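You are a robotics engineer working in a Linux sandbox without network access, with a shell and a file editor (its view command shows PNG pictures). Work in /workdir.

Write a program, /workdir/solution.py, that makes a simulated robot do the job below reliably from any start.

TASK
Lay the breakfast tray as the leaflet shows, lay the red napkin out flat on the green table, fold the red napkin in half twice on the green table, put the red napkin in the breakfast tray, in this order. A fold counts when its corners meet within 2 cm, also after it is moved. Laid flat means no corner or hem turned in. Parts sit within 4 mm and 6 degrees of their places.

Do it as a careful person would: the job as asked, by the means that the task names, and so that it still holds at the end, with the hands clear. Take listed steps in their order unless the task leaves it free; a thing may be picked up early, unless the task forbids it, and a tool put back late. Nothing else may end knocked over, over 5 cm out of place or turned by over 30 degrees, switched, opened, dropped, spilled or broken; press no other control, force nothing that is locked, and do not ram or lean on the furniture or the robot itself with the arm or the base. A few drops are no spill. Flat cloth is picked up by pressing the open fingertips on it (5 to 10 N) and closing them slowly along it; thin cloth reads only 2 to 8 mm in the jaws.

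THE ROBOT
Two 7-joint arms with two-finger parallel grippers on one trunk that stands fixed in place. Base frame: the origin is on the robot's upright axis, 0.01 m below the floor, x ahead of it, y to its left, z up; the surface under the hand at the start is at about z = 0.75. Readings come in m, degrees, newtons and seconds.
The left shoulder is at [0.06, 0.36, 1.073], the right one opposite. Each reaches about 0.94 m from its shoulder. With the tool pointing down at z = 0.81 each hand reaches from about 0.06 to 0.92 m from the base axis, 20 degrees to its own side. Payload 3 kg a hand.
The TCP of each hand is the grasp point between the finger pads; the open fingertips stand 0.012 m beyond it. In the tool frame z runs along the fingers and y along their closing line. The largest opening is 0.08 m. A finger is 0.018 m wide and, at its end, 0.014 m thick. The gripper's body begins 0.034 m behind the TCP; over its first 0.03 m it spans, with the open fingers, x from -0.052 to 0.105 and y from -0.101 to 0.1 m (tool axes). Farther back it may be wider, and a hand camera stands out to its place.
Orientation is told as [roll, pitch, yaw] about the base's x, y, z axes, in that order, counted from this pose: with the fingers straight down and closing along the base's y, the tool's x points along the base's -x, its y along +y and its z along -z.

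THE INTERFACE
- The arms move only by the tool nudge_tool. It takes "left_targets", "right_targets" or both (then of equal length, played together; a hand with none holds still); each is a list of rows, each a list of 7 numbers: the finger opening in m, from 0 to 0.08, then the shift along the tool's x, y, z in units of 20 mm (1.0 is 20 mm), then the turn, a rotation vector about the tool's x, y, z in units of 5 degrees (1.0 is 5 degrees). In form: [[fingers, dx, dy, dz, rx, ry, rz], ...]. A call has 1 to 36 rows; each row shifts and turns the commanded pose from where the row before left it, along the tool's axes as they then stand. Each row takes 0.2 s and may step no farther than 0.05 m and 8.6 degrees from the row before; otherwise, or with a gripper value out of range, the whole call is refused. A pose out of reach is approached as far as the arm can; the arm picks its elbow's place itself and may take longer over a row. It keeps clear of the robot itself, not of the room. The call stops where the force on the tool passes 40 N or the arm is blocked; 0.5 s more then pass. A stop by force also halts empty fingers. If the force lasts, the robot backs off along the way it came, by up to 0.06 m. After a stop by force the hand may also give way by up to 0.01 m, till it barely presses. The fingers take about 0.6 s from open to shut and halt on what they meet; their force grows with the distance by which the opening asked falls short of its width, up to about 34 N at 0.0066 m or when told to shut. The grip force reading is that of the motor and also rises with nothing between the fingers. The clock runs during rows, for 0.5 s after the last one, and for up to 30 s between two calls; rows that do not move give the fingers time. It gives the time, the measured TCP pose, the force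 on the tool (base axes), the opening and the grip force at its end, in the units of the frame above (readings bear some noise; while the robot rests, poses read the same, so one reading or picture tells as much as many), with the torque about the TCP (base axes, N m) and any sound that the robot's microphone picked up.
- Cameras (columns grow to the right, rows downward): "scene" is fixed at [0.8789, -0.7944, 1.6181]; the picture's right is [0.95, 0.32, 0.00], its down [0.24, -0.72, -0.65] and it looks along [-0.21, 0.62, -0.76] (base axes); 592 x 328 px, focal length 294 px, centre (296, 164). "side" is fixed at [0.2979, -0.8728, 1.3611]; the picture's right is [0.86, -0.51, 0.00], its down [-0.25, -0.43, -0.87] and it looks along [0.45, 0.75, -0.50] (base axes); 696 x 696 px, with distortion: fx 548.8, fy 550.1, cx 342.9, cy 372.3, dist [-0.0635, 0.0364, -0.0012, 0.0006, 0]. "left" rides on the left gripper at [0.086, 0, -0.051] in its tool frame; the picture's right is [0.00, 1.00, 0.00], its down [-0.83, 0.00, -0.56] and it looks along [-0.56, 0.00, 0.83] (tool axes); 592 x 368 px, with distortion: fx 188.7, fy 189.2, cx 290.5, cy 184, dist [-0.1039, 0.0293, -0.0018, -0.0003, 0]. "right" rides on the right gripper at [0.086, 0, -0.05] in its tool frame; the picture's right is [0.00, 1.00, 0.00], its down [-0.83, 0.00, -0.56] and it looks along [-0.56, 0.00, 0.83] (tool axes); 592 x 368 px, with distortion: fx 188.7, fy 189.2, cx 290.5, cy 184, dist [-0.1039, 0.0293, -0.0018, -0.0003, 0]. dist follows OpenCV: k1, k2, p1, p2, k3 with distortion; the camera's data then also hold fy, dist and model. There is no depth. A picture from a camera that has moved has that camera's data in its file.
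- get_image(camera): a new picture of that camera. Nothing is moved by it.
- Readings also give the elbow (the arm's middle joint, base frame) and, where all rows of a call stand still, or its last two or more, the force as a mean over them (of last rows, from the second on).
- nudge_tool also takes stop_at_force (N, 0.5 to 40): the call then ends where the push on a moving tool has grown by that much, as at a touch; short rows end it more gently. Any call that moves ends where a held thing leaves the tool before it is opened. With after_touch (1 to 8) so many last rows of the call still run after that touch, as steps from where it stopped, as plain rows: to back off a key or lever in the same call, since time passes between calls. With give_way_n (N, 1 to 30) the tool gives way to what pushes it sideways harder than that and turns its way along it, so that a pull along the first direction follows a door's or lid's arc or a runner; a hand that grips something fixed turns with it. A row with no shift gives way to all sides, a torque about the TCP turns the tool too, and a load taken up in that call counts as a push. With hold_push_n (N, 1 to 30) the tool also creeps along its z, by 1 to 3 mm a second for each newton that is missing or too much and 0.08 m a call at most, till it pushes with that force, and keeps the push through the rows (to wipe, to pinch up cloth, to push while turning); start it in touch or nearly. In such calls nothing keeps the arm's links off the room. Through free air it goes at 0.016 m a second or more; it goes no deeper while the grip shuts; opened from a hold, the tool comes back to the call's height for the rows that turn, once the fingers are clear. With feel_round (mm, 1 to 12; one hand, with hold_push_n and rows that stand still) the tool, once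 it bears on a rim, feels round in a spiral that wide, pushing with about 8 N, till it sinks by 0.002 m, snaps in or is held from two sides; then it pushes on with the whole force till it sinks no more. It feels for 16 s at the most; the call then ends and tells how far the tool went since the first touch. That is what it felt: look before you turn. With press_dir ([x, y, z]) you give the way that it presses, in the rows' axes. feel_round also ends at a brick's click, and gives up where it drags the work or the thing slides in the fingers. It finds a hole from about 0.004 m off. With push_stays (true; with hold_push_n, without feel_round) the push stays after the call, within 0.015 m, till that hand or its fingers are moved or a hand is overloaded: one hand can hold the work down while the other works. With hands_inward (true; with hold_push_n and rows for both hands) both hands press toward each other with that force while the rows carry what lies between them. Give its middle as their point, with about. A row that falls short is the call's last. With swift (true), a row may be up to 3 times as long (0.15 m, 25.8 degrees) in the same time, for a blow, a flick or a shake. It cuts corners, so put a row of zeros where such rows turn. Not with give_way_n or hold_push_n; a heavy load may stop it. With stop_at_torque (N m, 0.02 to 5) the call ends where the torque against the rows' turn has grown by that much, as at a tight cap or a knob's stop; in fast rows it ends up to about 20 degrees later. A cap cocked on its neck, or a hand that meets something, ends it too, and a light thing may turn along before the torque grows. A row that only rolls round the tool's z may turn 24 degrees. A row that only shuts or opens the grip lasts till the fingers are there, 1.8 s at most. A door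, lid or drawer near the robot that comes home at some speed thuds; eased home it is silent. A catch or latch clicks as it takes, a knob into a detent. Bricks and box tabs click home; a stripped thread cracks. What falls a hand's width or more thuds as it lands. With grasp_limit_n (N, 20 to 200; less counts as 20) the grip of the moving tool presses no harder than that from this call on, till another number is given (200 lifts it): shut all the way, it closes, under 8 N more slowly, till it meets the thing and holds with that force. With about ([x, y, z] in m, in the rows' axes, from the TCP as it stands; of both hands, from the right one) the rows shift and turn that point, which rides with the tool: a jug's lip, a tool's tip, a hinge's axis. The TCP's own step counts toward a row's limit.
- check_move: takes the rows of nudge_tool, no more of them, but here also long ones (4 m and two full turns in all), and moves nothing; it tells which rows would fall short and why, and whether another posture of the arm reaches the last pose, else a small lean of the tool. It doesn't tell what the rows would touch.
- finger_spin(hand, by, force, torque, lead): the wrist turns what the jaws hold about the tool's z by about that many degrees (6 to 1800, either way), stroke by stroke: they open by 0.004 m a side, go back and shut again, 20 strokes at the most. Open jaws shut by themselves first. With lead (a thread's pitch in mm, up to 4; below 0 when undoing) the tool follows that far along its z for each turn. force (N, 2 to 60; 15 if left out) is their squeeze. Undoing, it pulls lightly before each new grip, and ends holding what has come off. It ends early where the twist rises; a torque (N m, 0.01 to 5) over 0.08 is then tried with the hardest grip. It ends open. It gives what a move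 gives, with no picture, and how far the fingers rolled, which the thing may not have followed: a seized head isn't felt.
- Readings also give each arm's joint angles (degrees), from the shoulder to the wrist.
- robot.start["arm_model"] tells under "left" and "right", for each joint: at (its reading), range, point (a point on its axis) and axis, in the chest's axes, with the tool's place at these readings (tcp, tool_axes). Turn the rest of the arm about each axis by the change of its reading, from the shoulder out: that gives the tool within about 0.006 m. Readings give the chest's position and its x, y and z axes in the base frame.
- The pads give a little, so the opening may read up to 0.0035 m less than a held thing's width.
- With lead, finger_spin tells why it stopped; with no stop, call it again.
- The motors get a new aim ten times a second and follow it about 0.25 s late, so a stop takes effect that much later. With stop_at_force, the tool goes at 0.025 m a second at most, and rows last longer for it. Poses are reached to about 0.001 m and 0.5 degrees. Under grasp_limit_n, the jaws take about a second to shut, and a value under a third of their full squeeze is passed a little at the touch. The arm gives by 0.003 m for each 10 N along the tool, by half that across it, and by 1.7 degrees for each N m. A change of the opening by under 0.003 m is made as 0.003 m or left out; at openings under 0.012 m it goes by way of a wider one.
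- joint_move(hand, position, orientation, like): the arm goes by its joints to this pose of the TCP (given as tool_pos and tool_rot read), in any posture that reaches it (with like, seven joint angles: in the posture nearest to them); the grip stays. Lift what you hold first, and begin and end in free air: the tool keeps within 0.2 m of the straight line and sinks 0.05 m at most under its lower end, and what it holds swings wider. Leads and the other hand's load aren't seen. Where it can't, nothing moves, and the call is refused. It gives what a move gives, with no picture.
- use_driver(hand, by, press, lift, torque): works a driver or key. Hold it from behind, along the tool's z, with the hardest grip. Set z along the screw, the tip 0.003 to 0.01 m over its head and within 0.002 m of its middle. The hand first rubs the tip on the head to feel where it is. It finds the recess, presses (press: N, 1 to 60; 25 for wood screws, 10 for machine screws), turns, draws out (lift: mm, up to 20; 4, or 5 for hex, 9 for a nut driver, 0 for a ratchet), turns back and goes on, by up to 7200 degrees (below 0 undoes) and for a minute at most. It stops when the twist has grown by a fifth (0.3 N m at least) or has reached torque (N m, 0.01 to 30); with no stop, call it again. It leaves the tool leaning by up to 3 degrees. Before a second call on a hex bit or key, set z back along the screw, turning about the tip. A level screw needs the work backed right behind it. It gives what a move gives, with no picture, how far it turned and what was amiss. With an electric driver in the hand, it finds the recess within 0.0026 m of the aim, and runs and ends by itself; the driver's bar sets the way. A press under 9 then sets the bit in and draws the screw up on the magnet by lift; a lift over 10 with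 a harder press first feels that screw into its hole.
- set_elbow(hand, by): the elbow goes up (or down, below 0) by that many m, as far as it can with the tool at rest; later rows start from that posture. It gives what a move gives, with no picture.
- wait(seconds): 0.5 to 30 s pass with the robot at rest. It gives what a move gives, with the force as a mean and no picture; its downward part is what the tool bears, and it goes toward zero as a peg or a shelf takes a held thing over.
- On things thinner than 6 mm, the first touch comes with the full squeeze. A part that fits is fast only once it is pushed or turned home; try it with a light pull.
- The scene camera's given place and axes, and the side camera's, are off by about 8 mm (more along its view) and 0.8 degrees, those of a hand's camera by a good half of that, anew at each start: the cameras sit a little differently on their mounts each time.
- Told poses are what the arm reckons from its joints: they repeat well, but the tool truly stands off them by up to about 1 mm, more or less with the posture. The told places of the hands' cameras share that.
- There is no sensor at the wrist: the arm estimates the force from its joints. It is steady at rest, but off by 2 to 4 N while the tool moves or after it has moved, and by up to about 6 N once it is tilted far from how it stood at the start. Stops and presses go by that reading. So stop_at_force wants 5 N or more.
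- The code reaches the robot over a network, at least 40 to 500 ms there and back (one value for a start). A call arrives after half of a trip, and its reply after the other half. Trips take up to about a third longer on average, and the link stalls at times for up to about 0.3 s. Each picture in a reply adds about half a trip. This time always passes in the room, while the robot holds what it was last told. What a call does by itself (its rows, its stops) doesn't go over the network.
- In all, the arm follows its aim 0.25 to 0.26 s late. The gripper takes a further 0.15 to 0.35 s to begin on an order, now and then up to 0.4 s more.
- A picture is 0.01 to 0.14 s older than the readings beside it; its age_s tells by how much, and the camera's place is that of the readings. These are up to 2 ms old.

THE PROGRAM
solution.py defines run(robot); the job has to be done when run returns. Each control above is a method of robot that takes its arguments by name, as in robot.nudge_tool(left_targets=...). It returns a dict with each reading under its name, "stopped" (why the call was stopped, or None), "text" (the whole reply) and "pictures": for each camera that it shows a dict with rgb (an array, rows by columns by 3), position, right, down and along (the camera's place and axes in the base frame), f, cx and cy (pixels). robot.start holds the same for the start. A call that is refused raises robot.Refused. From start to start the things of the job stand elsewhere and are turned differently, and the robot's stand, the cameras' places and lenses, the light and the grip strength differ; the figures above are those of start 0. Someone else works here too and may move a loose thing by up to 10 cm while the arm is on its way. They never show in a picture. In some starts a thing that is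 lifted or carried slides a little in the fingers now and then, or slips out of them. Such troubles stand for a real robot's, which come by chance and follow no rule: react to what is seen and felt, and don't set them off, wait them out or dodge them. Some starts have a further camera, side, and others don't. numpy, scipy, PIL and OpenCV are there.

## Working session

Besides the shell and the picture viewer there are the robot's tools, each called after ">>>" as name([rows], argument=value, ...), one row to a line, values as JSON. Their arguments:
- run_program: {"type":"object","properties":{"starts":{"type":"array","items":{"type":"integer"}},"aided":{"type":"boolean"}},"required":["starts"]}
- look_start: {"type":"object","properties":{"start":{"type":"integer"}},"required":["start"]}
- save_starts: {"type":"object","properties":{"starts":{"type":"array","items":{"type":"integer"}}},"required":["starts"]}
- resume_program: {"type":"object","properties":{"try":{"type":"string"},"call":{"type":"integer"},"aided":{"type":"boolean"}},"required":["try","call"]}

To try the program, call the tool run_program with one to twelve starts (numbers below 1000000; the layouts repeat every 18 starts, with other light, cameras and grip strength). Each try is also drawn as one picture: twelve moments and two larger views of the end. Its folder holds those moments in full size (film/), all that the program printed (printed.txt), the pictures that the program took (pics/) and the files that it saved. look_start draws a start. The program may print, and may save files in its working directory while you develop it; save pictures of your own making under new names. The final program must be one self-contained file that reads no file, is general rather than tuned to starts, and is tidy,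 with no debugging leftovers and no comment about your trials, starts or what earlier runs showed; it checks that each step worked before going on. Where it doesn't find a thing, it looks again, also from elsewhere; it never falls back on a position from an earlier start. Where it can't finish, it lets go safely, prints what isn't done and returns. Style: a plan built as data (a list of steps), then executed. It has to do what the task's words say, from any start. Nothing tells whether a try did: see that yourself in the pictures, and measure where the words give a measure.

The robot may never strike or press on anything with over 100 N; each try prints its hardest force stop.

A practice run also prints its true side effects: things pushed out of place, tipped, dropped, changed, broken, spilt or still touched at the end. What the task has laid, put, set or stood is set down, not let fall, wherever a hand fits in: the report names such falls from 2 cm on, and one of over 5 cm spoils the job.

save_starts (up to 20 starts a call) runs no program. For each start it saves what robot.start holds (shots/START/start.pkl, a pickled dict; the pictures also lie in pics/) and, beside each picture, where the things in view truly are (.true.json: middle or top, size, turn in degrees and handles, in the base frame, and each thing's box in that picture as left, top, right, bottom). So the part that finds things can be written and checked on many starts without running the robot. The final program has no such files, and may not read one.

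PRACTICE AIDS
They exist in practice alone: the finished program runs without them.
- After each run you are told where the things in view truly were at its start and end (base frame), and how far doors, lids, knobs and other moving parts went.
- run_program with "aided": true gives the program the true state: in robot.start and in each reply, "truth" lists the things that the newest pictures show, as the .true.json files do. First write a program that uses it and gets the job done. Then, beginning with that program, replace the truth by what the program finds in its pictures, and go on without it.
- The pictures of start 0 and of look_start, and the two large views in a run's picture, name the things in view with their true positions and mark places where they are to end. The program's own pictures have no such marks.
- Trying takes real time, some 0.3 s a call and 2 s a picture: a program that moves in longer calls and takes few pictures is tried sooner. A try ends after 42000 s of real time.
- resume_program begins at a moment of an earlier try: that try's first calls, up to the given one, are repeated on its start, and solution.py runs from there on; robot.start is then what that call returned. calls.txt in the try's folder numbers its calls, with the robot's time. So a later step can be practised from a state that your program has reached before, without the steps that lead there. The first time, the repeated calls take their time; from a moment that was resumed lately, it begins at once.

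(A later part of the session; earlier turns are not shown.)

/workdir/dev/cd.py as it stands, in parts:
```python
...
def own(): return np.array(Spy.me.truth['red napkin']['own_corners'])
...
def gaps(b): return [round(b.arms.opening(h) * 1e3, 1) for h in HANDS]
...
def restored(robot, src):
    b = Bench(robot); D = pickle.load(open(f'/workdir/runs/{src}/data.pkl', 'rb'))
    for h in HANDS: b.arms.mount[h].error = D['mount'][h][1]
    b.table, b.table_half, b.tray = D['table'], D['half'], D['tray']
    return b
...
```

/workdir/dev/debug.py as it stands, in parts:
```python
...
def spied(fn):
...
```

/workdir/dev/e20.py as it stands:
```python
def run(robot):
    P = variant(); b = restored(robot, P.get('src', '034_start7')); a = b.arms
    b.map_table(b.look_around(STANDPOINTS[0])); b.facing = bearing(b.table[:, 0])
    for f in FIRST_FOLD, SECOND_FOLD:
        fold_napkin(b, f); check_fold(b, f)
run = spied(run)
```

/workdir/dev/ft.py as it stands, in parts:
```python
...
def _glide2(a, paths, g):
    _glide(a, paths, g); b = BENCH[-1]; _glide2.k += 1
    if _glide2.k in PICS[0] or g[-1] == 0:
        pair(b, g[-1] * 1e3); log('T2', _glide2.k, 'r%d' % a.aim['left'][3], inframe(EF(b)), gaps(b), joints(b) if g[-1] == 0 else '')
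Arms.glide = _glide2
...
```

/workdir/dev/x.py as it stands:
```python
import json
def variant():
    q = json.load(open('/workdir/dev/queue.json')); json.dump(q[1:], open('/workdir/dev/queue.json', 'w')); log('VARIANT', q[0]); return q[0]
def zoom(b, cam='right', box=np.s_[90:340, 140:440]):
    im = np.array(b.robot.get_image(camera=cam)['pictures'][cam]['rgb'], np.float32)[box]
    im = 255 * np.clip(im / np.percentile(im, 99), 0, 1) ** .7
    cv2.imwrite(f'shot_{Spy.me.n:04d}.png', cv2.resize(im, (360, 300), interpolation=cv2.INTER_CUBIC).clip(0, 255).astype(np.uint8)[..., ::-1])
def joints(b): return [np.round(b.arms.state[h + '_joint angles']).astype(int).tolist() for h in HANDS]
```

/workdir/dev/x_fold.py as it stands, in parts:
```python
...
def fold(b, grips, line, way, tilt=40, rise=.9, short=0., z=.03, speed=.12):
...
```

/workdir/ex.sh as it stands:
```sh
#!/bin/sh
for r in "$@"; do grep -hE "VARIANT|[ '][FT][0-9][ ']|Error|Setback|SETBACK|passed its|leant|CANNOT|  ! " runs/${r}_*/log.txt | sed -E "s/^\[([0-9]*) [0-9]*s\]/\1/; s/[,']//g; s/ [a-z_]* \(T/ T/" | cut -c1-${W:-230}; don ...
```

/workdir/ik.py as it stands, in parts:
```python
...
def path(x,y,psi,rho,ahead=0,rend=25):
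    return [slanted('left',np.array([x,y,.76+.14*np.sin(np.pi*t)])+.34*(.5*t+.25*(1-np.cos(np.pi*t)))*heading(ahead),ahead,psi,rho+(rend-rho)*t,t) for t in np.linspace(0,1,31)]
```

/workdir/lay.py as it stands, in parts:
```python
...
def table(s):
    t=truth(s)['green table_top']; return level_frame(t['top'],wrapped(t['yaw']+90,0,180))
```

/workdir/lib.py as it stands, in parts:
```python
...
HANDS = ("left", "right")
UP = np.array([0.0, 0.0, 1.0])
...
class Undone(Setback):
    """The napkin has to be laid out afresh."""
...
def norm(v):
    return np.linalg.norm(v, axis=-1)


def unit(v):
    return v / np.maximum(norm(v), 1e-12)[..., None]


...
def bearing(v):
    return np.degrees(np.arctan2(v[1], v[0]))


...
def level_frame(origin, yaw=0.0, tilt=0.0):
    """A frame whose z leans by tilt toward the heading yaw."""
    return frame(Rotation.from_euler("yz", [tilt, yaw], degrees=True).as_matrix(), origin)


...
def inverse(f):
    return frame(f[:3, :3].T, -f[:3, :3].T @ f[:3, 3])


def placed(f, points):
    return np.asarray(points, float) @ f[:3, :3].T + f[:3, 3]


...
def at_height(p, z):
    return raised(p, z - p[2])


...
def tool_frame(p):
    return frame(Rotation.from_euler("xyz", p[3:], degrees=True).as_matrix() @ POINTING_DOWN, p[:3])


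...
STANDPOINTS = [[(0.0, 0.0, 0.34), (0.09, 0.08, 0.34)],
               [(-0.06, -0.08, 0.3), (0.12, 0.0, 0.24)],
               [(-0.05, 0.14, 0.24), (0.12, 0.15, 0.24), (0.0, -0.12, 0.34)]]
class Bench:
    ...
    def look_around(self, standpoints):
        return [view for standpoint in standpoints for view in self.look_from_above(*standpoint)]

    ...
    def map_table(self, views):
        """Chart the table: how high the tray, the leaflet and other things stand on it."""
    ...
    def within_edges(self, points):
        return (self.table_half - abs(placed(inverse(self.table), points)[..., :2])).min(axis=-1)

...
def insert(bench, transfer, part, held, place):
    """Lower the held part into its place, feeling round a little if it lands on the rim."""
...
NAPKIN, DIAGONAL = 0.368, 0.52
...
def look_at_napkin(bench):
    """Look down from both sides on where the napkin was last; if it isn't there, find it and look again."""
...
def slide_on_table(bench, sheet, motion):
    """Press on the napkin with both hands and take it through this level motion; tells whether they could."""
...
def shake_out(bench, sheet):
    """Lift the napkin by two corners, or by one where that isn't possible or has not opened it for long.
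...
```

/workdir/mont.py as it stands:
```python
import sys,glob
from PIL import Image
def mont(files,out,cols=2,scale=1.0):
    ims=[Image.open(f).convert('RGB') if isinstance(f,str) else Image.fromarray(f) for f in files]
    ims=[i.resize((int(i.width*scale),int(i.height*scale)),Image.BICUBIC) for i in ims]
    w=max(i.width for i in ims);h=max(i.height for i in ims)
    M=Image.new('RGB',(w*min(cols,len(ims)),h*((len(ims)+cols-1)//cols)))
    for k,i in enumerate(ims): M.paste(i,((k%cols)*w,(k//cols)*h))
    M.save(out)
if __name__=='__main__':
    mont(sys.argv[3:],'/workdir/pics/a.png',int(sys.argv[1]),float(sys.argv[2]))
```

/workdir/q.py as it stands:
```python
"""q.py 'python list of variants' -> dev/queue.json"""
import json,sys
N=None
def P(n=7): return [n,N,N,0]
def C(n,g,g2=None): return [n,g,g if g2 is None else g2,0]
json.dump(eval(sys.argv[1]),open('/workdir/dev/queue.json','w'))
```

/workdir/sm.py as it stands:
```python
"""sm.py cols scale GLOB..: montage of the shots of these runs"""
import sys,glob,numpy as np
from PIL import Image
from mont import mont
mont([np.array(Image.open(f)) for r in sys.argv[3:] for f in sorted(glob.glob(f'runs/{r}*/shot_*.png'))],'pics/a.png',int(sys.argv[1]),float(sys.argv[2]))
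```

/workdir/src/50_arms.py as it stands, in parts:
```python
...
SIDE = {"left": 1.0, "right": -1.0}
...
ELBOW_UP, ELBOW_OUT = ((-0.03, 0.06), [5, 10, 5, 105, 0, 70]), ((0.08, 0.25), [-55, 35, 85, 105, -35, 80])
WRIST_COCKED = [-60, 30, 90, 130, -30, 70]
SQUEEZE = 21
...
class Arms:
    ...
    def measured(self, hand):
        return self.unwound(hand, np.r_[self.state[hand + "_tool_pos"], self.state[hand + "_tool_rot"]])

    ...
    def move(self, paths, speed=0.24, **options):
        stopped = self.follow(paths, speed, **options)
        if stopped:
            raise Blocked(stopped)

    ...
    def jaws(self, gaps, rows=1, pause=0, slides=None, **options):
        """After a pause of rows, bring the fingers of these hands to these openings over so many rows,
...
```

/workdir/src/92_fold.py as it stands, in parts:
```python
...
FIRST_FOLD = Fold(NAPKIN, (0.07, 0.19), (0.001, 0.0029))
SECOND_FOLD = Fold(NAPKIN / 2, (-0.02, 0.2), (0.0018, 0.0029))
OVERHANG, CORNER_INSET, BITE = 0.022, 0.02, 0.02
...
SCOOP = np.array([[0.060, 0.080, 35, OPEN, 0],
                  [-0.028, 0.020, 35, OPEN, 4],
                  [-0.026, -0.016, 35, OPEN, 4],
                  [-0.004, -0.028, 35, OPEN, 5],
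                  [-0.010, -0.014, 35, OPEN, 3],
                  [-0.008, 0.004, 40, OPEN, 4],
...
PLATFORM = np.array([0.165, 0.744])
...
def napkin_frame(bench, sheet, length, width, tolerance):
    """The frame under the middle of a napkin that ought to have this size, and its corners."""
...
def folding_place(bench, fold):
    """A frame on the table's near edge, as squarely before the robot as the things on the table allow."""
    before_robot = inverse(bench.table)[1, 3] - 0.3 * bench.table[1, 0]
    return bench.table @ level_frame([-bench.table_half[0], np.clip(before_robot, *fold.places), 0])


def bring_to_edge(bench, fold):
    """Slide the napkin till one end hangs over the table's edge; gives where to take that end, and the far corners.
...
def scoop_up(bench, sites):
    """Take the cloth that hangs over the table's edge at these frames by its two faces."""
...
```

```bash
cd /workdir && cat > /tmp/e.py <<'E'
import sys; sys.path.insert(0,'/workdir'); from ed import *
sub('src/50_arms.py','WRIST_COCKED = [-60, 30, 90, 130, -30, 70]','ELBOW_WIDE = [-65, 60, 110, 130, -50, 85]')
sub('src/92_fold.py','WRIST_COCKED','ELBOW_WIDE')
sub('dev/ft.py',"gaps(b), joints(b) if g[-1] == 0 else '')","gaps(b), (bites(b), joints(b)) if g[-1] == 0 else '')")
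sub('dev/ft.py',"PICS = ","""def bites(b):
    out = []
    for h in HANDS:
        o = placed(inverse(tool_frame(b.arms.measured(h))), own()); x, y, z = o[norm(o).argmin()] * 1e3; out.append([round(x), round(y * SIDE[h]), round(12 - z)])
    return out
PICS = """)
E
python3 /tmp/e.py
cat > dev/e21.py <<'E'
def run(robot):
    global SCOOP, OVERHANG
    P = variant(); b = restored(robot, P.get('src', '034_start7')); a = b.arms
    b.map_table(b.look_around(STANDPOINTS[0])); b.facing = bearing(b.table[:, 0]); fold = (FIRST_FOLD, SECOND_FOLD)[P['fold'] - 1]
    PLATFORM[:] = P.get('slab', 1), b.top + P.get('slabz', .014); E = folding_place(b, fold)
    for over, legs, pics in P['tests']:
        OVERHANG = over / 1e3; SCOOP = np.array([[60, 80, 25, 80, 0]] + legs) * [.001, .001, 1, .001, 1]; PICS[0] = pics
        near, far = bring_to_edge(b, fold)
        scoop_up(b, {h: E @ level_frame([0, placed(inverse(E), p)[1], 0]) for h, p in zip(HANDS, near)})
        a.move({h: [a.aim[h] - np.r_[.025 * E[:3, 0] + .004 * UP, 0, 0, 0]] for h in HANDS}, .05)
        a.jaws(dict.fromkeys(HANDS, .06), 5)
        a.move({h: [a.aim[h] + np.r_[-.015 * E[:3, 0] + .05 * UP, 0, 0, 0], a.aim[h] + np.r_[.08 * E[:3, 0] + .1 * UP, 0, 0, 0]] for h in HANDS}, .08)
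run = spied(run)
E
./build.sh dev/debug.py dev/cd.py dev/x.py dev/ft.py dev/e21.py
python3 q.py "[dict(fold=1,tests=[(o,[(-28,20,25,80,5),(-26,-15,14,80,4),(-6,-15,14,80,5),(-5,4,26,80,5),(-3,10,24,30,10),(4,18,25,14,6),(14,24,25,0,6)],(3,4,5)) for o in (12,8,16,22)])]"
```

```text
(no output)
```

>>> resume_program(try="034_start7", call=305, aided=true)

```text
start 7: the program ran to its end; ended at 1002 s after 220 calls; force stops 0; side effects: none; picture: runs/133_start7/film.png
truly, at the start (base frame, m): blue juice glass middle [0.682, 0.247, 0.79], turned -34.0 degrees; white egg cup middle [0.599, 0.129, 0.775], turned 44.0 degrees; small honey jar middle [0.743, 0.006, 0.772], turned -94.0 degrees; salt shaker middle [0.455, 0.145, 0.781], turned -88.0 degrees; white egg middle [0.517, 0.248, 0.768], turned 46.0 degrees; red napkin middle [0.606, -0.141, 0.769], its own corners [[0.62, -0.041, 0.756], [0.515, -0.115, 0.753], [0.532, -0.257, 0.749], [0.705, -0.144, 0.749]], 31% lying open; green table top [0.658, -0.129, 0.749], turned -88.0 degrees; breakfast tray top [0.488, -0.461, 0.755], turned -88.0 degrees; egg rest middle [0.391, 0.27, 0.756], turned -88.0 degrees; breakfast tray middle [0.522, -0.46, 0.758], turned -88.0 degrees
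truly, at the end (base frame, m): blue juice glass middle [0.638, -0.375, 0.796], turned -35.0 degrees; white egg cup middle [0.641, -0.434, 0.781], turned -61.0 degrees; small honey jar middle [0.644, -0.491, 0.778], turned -49.0 degrees; salt shaker middle [0.646, -0.544, 0.787], turned -43.0 degrees; white egg middle [0.641, -0.434, 0.819], turned -148.0 degrees; red napkin middle [0.571, -0.02, 0.75], its own corners [[0.361, -0.172, 0.752], [0.416, 0.186, 0.749], [0.775, 0.132, 0.754], [0.717, -0.229, 0.749]], 97% lying open; green table top [0.658, -0.129, 0.749], turned -88.0 degrees; breakfast tray top [0.488, -0.462, 0.755], turned -88.0 degrees; breakfast tray leaflet middle [0.874, -0.341, 0.881], turned -84.0 degrees; breakfast tray middle [0.522, -0.46, 0.758], turned -88.0 degrees; egg rest middle [0.391, 0.27, 0.756], turned -88.0 degrees
         ~~^^^^^^^^^
  File "solution.py", line 2148, in bring_to_edge
    raise Undone("the napkin can't be slid to the table's edge")
<run_path>.Undone: the napkin can't be slid to the table's edge
```

```bash
cd /workdir && ./ex.sh 133; python3 sm.py 8 .6 133
```

```text
0 VARIANT {fold: 1 tests: [[12 [[-28 20 25 80 5] [-26 -15 14 80 4] [-6 -15 14 80 5] [-5 4 26 80 5] [-3 10 24 30 10] [4 18 25 14 6] [14 24 25 0 6]] [3 4 5]] [8 [[-28 20 25 80 5] [-26 -15 14 80 4] [-6 -15 14 80 5] [-5 4 26 80 5] [-3
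25 T0 True 2 [[-10 -163 3] [-3 189 0] [353 200 0] [357 -169 0]] [352 513 367 356 507 368])
28 T1 [[[-9 160] [-11 -162]] [[351 201] [358 -166]]] [[-10 -163 3] [-3 189 0] [353 200 0] [357 -169 0]] [352 513 367 356 507 368] [0.302 0.0 0.749])
36 T2 3 r13 [[-9 -163 4] [-7 187 -3] [353 200 0] [357 -169 0]] [79.8 80.0] 
39 T2 4 r26 [[-5 -164 12] [-5 187 5] [353 200 0] [357 -169 0]] [79.8 80.0] 
42 T2 5 r24 [[-2 -165 15] [-4 186 12] [353 200 0] [357 -169 0]] [29.7 30.4] 
46 T2 7 r25 [[14 -165 26] [-6 188 0] [353 200 0] [357 -169 0]] [0.0 1.8] ([[28 -28 -13] [3 1 2]] [[-35 24 65 164 -119 37 53] [-44 32 69 163 -122 42 43]])
61 T0 True -2 [[34 -170 3] [49 191 0] [413 184 0] [400 -182 0]] [362 520 367 364 513 367])
71 T0 True 3 [[-3 -173 4] [3 184 0] [364 195 0] [363 -175 0]] [357 519 365 361 508 370])
81 T0 True -2 [[34 -170 3] [49 190 0] [414 182 0] [395 -184 0]] [361 519 362 365 510 367])
91 T0 True 3 [[-3 -174 4] [1 184 0] [362 196 0] [363 -173 0]] [358 520 365 361 508 369])
94 T1 [[[-3 161] [-2 -163]] [[359 197] [363 -170]]] [[-3 -174 4] [1 184 0] [362 196 0] [363 -173 0]] [358 520 365 361 508 369] [0.302 0.0 0.749])
102 T2 3 r13 [[-3 -174 4] [-4 184 0] [362 196 0] [363 -173 0]] [80.0 80.0] 
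105 T2 4 r26 [[-3 -174 4] [-3 183 1] [362 196 0] [363 -173 0]] [80.0 80.0] 
108 T2 5 r24 [[-3 -174 4] [-3 183 0] [362 196 0] [363 -173 0]] [30.1 30.1] 
112 T2 7 r25 [[-3 -174 4] [-3 183 0] [362 196 0] [363 -173 0]] [0.0 0.0] ([[22 -26 -14] [11 -23 -11]] [[-36 24 65 164 -119 37 52] [-43 31 68 163 -122 40 44]])
127 T0 True -2 [[35 -172 3] [50 189 0] [413 183 0] [396 -184 0]] [361 518 361 363 509 368])
137 T0 True 3 [[-10 -174 3] [-9 182 0] [354 197 0] [355 -173 0]] [356 519 364 363 508 369])
147 T0 True -3 [[35 -172 3] [49 190 0] [414 183 0] [395 -184 0]] [362 519 360 365 510 368])
157 T0 True 2 [[-11 -174 3] [-7 183 0] [356 196 0] [355 -175 0]] [357 520 365 363 509 370])
167 T0 True -2 [[34 -170 3] [50 191 0] [415 182 0] [392 -185 0]] [362 520 359 365 508 368])
177 T0 True 3 [[-11 -174 3] [-9 183 0] [354 197 0] [355 -174 0]] [357 520 365 363 510 370])
187 T0 True -3 [[35 -173 3] [49 189 0] [414 182 0] [394 -185 0]] [362 519 359 365 509 368])
198 T0 True 2 [[-12 -174 3] [-9 184 0] [354 197 0] [355 -174 0]] [358 520 366 363 510 370])
220 SETBACK in bring_to_edge the napkin cant be slid to the tables edge
```

View /workdir/pics/a.png

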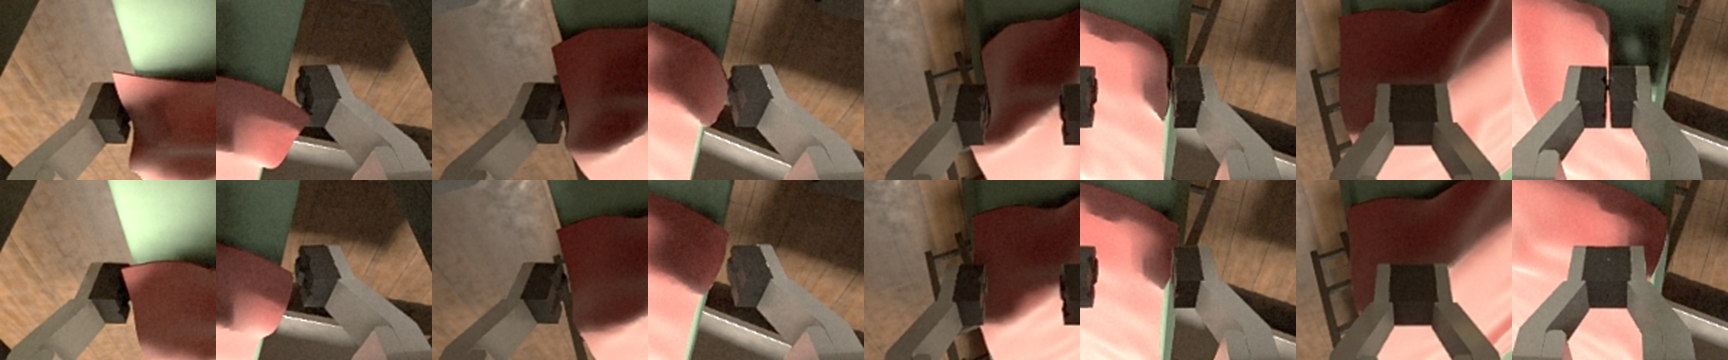

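```bash
cd /workdir && cat > /tmp/e.py <<'E'
import sys; sys.path.insert(0,'/workdir'); from ed import *
F='src/92_fold.py'
fn(F,'bring_to_edge','''def bring_to_edge(bench, fold):
    """Slide the napkin till one end hangs over the table's edge; gives where to take that end, and the far corners.

    The end is measured while it still lies on the table, and later known by the far corners.
    """
    edge, lengths = folding_place(bench, fold), None
    for _ in range(8):
        sheet = look_at_napkin(bench)
        middle, corners = napkin_frame(bench, sheet, NAPKIN, fold.width, 0.025)
        far, turn = corners[[0, 3]], bearing((inverse(middle) @ edge)[:, 0])
        if bench.within_edges(corners).min() > 0.008:
            near = corners[1:3] + CORNER_INSET * unit(corners[2:0:-1] - corners[1:3])
            lengths = (sheet.edge[cdist(near, sheet.edge).argmin(axis=1)] - far) @ middle[:3, :3]
        motions = [edge @ level_frame([NAPKIN / 2 + 0.04 + abs(left) / 1000, 0, 0], -left) @ inverse(middle)
                   for left in np.array([0, 0.45, 0.7, 1]) * turn if abs(turn - left) < 55]
        if lengths is not None and abs(turn) < 25:
            near = far + lengths @ middle[:3, :3].T
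            if abs(placed(inverse(edge), near)[:, 0] + OVERHANG).max() < 0.005:
                return near, far
            end = level_frame(at_height(near.mean(axis=0), bench.top), bearing(near[0] - near[1]) - 90)
            motions.insert(0, edge @ level_frame([-OVERHANG - 0.002, 0, 0]) @ inverse(end))
        if not any(slide_on_table(bench, sheet, motion) for motion in motions):
            break
    shake_out(bench, look_at_napkin(bench))
    raise Undone("the napkin can't be slid to the table's edge")
''')
E
python3 /tmp/e.py; ./build.sh; OMP_NUM_THREADS=1 python3 t30.py deep | awk -F'|' '{print substr($1,1,24) "|" $2 "|" $3 "|" $4}' | grep -E "m0|m1 |e[1-9]" | cut -c1-110
./build.sh dev/debug.py dev/cd.py dev/x.py dev/ft.py dev/e20.py; python3 q.py "[dict()]"
```

```text
28 368 l [0.25 0.02] m0 | m0 e0 in4 j6 -3 jmp17 | m19 e0 in6 j6 50 jmp7 | m5 e0 in7 j6 80 jmp7
28 368 r [0.24 0.31] m0 | m0 e95 in15 j6 -33 jmp42 | m0 e95 in15 j6 -33 jmp42 | m0 e95 in15 j6 -33 jmp42
28 184 l [ 0.25 -0.06] m| m0 e0 in-2 j6 3 jmp20 | m26 e0 in-1 j6 54 jmp6 | m4 e0 in0 j6 80 jmp6
28 184 r [0.24 0.21] m0 | m0 e30 in16 j6 8 jmp16 | m0 e30 in16 j6 8 jmp16 | m0 e30 in16 j6 8 jmp16
70 368 l [0.31 0.12] m0 | m10 e1 in16 j6 20 jmp7 | m7 e0 in16 j6 50 jmp4 | m5 e0 in16 j6 74 jmp3
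70 368 r [0.28 0.21] m0 | m0 e6 in22 j6 1 jmp28 | m0 e6 in22 j6 1 jmp28 | m0 e6 in22 j6 1 jmp28
70 184 l [0.3  0.03] m17| m0 e0 in3 j6 -28 jmp12 | m19 e0 in8 j6 51 jmp4 | m9 e0 in8 j6 75 jmp5
70 184 r [0.29 0.11] m2 | m0 e208 in8 j6 -33 jmp17 | m9 e0 in14 j6 55 jmp7 | m7 e0 in15 j6 77 jmp7
55 368 l [0.28 0.11] m1 | m8 e0 in10 j6 -1 jmp13 | m9 e0 in12 j6 48 jmp7 | m7 e0 in14 j6 78 jmp8
55 368 r [0.34 0.21] m0 | m1 e0 in21 j6 14 jmp11 | m0 e0 in21 j6 28 jmp7 | m0 e0 in21 j6 28 jmp7
55 184 r [0.32 0.11] m0 | m0 e225 in4 j6 -33 jmp12 | m6 e0 in12 j6 51 jmp4 | m3 e0 in12 j6 79 jmp4
41 368 r [0.33 0.17] m0 | m7 e0 in19 j6 28 jmp6 | m5 e0 in20 j6 53 jmp4 | m1 e0 in21 j6 82 jmp3
46 368 l [0.25 0.17] m0 | m0 e4 in16 j6 0 jmp34 | m0 e4 in16 j6 0 jmp34 | m0 e4 in16 j6 0 jmp34
46 368 r [0.24 0.16] m0 | m0 e37 in11 j6 -33 jmp22 | m0 e37 in11 j6 -33 jmp22 | m0 e37 in11 j6 -33 jmp22
46 184 l [0.25 0.07] m2 | m0 e204 in2 j6 -33 jmp20 | m10 e0 in11 j6 48 jmp7 | m7 e0 in13 j6 77 jmp7
7 368 l [0.32 0.16] m0 e| m5 e2 in19 j6 8 jmp17 | m2 e0 in21 j6 52 jmp4 | m0 e0 in22 j6 72 jmp3
7 368 r [0.33 0.16] m0 e| m6 e0 in20 j6 15 jmp11 | m2 e0 in22 j6 51 jmp4 | m0 e0 in22 j6 75 jmp4
7 184 l [0.32 0.07] m3 e| m0 e203 in3 j6 -33 jmp18 | m15 e0 in11 j6 52 jmp4 | m6 e0 in13 j6 80 jmp2
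7 184 r [0.33 0.07] m0 e| m0 e210 in2 j6 -33 jmp19 | m15 e0 in12 j6 51 jmp4 | m7 e0 in13 j6 79 jmp3
64 368 l [0.49 0.16] m0 | m12 e0 in18 j6 21 jmp10 | m5 e0 in18 j6 57 jmp11 | m0 e0 in18 j6 74 jmp11
64 368 r [0.48 0.17] m24| m18 e0 in22 j6 24 jmp6 | m9 e0 in22 j6 57 jmp4 | m1 e0 in22 j6 75 jmp4
64 184 l [0.49 0.07] m16| m12 e26 in10 j6 29 jmp10 | m7 e27 in10 j6 60 jmp10 | m0 e27 in10 j6 78 jmp11
64 184 r [0.49 0.08] m15| m10 e10 in12 j6 31 jmp10 | m6 e10 in13 j6 60 jmp11 | m0 e11 in13 j6 79 jmp11
69 368 l [0.31 0.18] m0 | m1 e0 in21 j6 10 jmp13 | m0 e0 in21 j6 35 jmp6 | m0 e0 in21 j6 34 jmp6
69 368 r [0.28 0.15] m0 | m0 e223 in12 j6 -33 jmp17 | m1 e0 in18 j6 53 jmp8 | m0 e0 in19 j6 72 jmp8
69 184 l [0.3  0.07] m4 | m0 e215 in2 j6 -33 jmp15 | m12 e0 in11 j6 50 jmp4 | m8 e0 in11 j6 79 jmp3
3 368 l [0.27 0.16] m0 e| m0 e2 in18 j6 1 jmp26 | m0 e0 in18 j6 25 jmp7 | m0 e0 in18 j6 25 jmp7
3 368 r [0.28 0.17] m0 e| m0 e231 in12 j6 -33 jmp24 | m0 e0 in20 j6 15 jmp9 | m0 e0 in20 j6 15 jmp9
3 184 r [0.28 0.07] m3 e| m10 e1 in7 j6 -2 jmp18 | m11 e0 in12 j6 50 jmp7 | m7 e0 in13 j6 79 jmp7
20 368 l [0.28 0.16] m0 | m0 e188 in13 j6 -33 jmp22 | m1 e0 in18 j6 55 jmp7 | m0 e0 in19 j6 65 jmp8
20 368 r [0.33 0.16] m0 | m5 e0 in17 j6 11 jmp14 | m1 e0 in18 j6 51 jmp4 | m0 e0 in18 j6 64 jmp4
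20 184 r [0.31 0.07] m0 | m0 e224 in2 j6 -33 jmp18 | m12 e0 in9 j6 51 jmp4 | m8 e0 in9 j6 77 jmp3
65 368 l [0.27 0.2 ] m0 | m0 e178 in15 j6 -33 jmp24 | m0 e178 in15 j6 -33 jmp24 | m0 e178 in15 j6 -33 jmp24
65 368 r [0.3  0.13] m0 | m7 e0 in16 j6 20 jmp8 | m4 e0 in16 j6 50 jmp4 | m2 e0 in16 j6 75 jmp3
65 184 l [0.28 0.07] m7 | m1 e0 in7 j6 -6 jmp17 | m14 e0 in9 j6 52 jmp7 | m5 e0 in11 j6 80 jmp8
65 184 r [0.3  0.07] m1 | m0 e214 in2 j6 -33 jmp20 | m12 e0 in11 j6 49 jmp4 | m7 e0 in11 j6 78 jmp3
36 368 l [0.43 0.26] m10| m0 e57 in14 j6 -33 jmp8 | m10 e0 in31 j6 50 jmp5 | m2 e0 in31 j6 69 jmp4
36 184 r [0.44 0.07] m29| m20 e0 in12 j6 27 jmp5 | m14 e0 in12 j6 51 jmp3 | m1 e0 in12 j6 81 jmp3
13 368 l [0.38 0.27] m0 | m1 e0 in33 j6 33 jmp6 | m0 e0 in34 j6 54 jmp5 | m0 e0 in34 j6 55 jmp5
```

>>> resume_program(try="034_start7", call=305, aided=true)

```text
start 7: the program ran to its end; ended at 794 s after 122 calls; force stops 0; side effects: none; picture: runs/134_start7/film.png
truly, at the start (base frame, m): blue juice glass middle [0.682, 0.247, 0.79], turned -34.0 degrees; white egg cup middle [0.599, 0.129, 0.775], turned 44.0 degrees; small honey jar middle [0.743, 0.006, 0.772], turned -94.0 degrees; salt shaker middle [0.455, 0.145, 0.781], turned -88.0 degrees; white egg middle [0.517, 0.248, 0.768], turned 46.0 degrees; red napkin middle [0.606, -0.141, 0.769], its own corners [[0.62, -0.041, 0.756], [0.515, -0.115, 0.753], [0.532, -0.257, 0.749], [0.705, -0.144, 0.749]], 31% lying open; green table top [0.658, -0.129, 0.749], turned -88.0 degrees; breakfast tray top [0.488, -0.461, 0.755], turned -88.0 degrees; egg rest middle [0.391, 0.27, 0.756], turned -88.0 degrees; breakfast tray middle [0.522, -0.46, 0.758], turned -88.0 degrees
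truly, at the end (base frame, m): blue juice glass middle [0.638, -0.375, 0.796], turned -35.0 degrees; white egg cup middle [0.641, -0.434, 0.781], turned -61.0 degrees; small honey jar middle [0.644, -0.491, 0.778], turned -49.0 degrees; salt shaker middle [0.646, -0.544, 0.787], turned -43.0 degrees; white egg middle [0.641, -0.434, 0.819], turned -148.0 degrees; red napkin middle [0.575, 0.029, 0.751], its own corners [[0.644, 0.122, 0.75], [0.662, 0.115, 0.751], [0.655, 0.12, 0.767], [0.658, 0.124, 0.749]], 24% lying open; green table top [0.658, -0.129, 0.749], turned -88.0 degrees; breakfast tray top [0.488, -0.462, 0.755], turned -88.0 degrees; egg rest middle [0.391, 0.27, 0.756], turned -88.0 degrees; breakfast tray leaflet middle [0.874, -0.341, 0.881], turned -84.0 degrees
```

```bash
cd /workdir && ./ex.sh 134; python3 sm.py 8 .6 134
```

```text
0 VARIANT {}
25 T0 True 2 [[-24 -164 -6] [-13 190 -10] [342 199 0] [345 -169 0]] [354 516 369 355 507 368])
28 T1 [[[-22 161] [-23 -158]] [[339 200] [345 -166]]] [[-24 -164 -6] [-13 190 -10] [342 199 0] [345 -169 0]] [354 516 369 355 507 368] [0.302 0.0 0.749])
38 T2 5 r40 [[-17 -166 18] [-9 187 4] [342 199 0] [345 -169 0]] [79.8 80.0] 
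43 T2 8 r25 [[1 -162 37] [3 184 31] [342 199 0] [345 -169 0]] [1.8 1.8] ([[24 0 11] [5 0 18]] [[-89 -18 133 156 -136 8 94] [-35 26 63 162 -122 36 49]])
49 T3 [[326 -152 29] [319 201 23] [344 199 0] [352 -176 0]] [1.8 1.8] [[320 177] [327 -147]]
53 T4 [[350 -159 4] [334 202 1] [345 199 0] [352 -175 0]] [362 359 16 11 377 374])
56 T5 CHECK 1 True [184 376 184 370] 2 [3 3 4 3] [[342 199] [158 197] [169 -179] [353 -171]] [362 359 16 11 377 374]
57   ! set_elbow [left hand out of reach approached as far as the arm can: row 1]
68 T0 True 49 [[455 -44 3] [174 186 1] [183 192 0] [466 -54 0]] [363 360 15 11 378 375])
80 T0 True 40 [[402 86 3] [40 90 1] [45 101 0] [417 85 0]] [361 357 15 12 376 372])
91 T0 True 4 [[336 103 4] [-20 85 -7] [-16 96 -7] [350 105 0]] [357 353 15 11 371 367])
94 T1 [[[-25 72] [-21 -71]] [[348 103] [359 -79]]] [[336 103 4] [-20 85 -7] [-16 96 -7] [350 105 0]] [357 353 15 11 371 367] [0.302 0.0 0.749])
104 T2 5 r40 [[336 103 4] [-19 83 18] [-17 95 12] [350 105 0]] [80.0 80.0] 
109 T2 8 r25 [[336 103 4] [-1 81 40] [2 94 34] [350 105 0]] [2.4 2.1] ([[9 0 20] [-151 0 21]] [[-25 41 68 155 -109 54 48] [-28 44 68 155 -112 55 43]])
115 T3 [[344 105 1] [327 91 32] [325 104 27] [355 109 0]] [2.4 2.4] [[327 83] [341 -56]]
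119 T4 [[346 109 1] [364 101 2] [357 107 17] [360 110 0]] [19 19 14 18 10 18])
122 T5 CHECK 2 True [191 187 187 185] 2 [8 5 5 5] [[366 108] [175 104] [179 -83] [366 -77]] [19 20 14 18 10 19]
```

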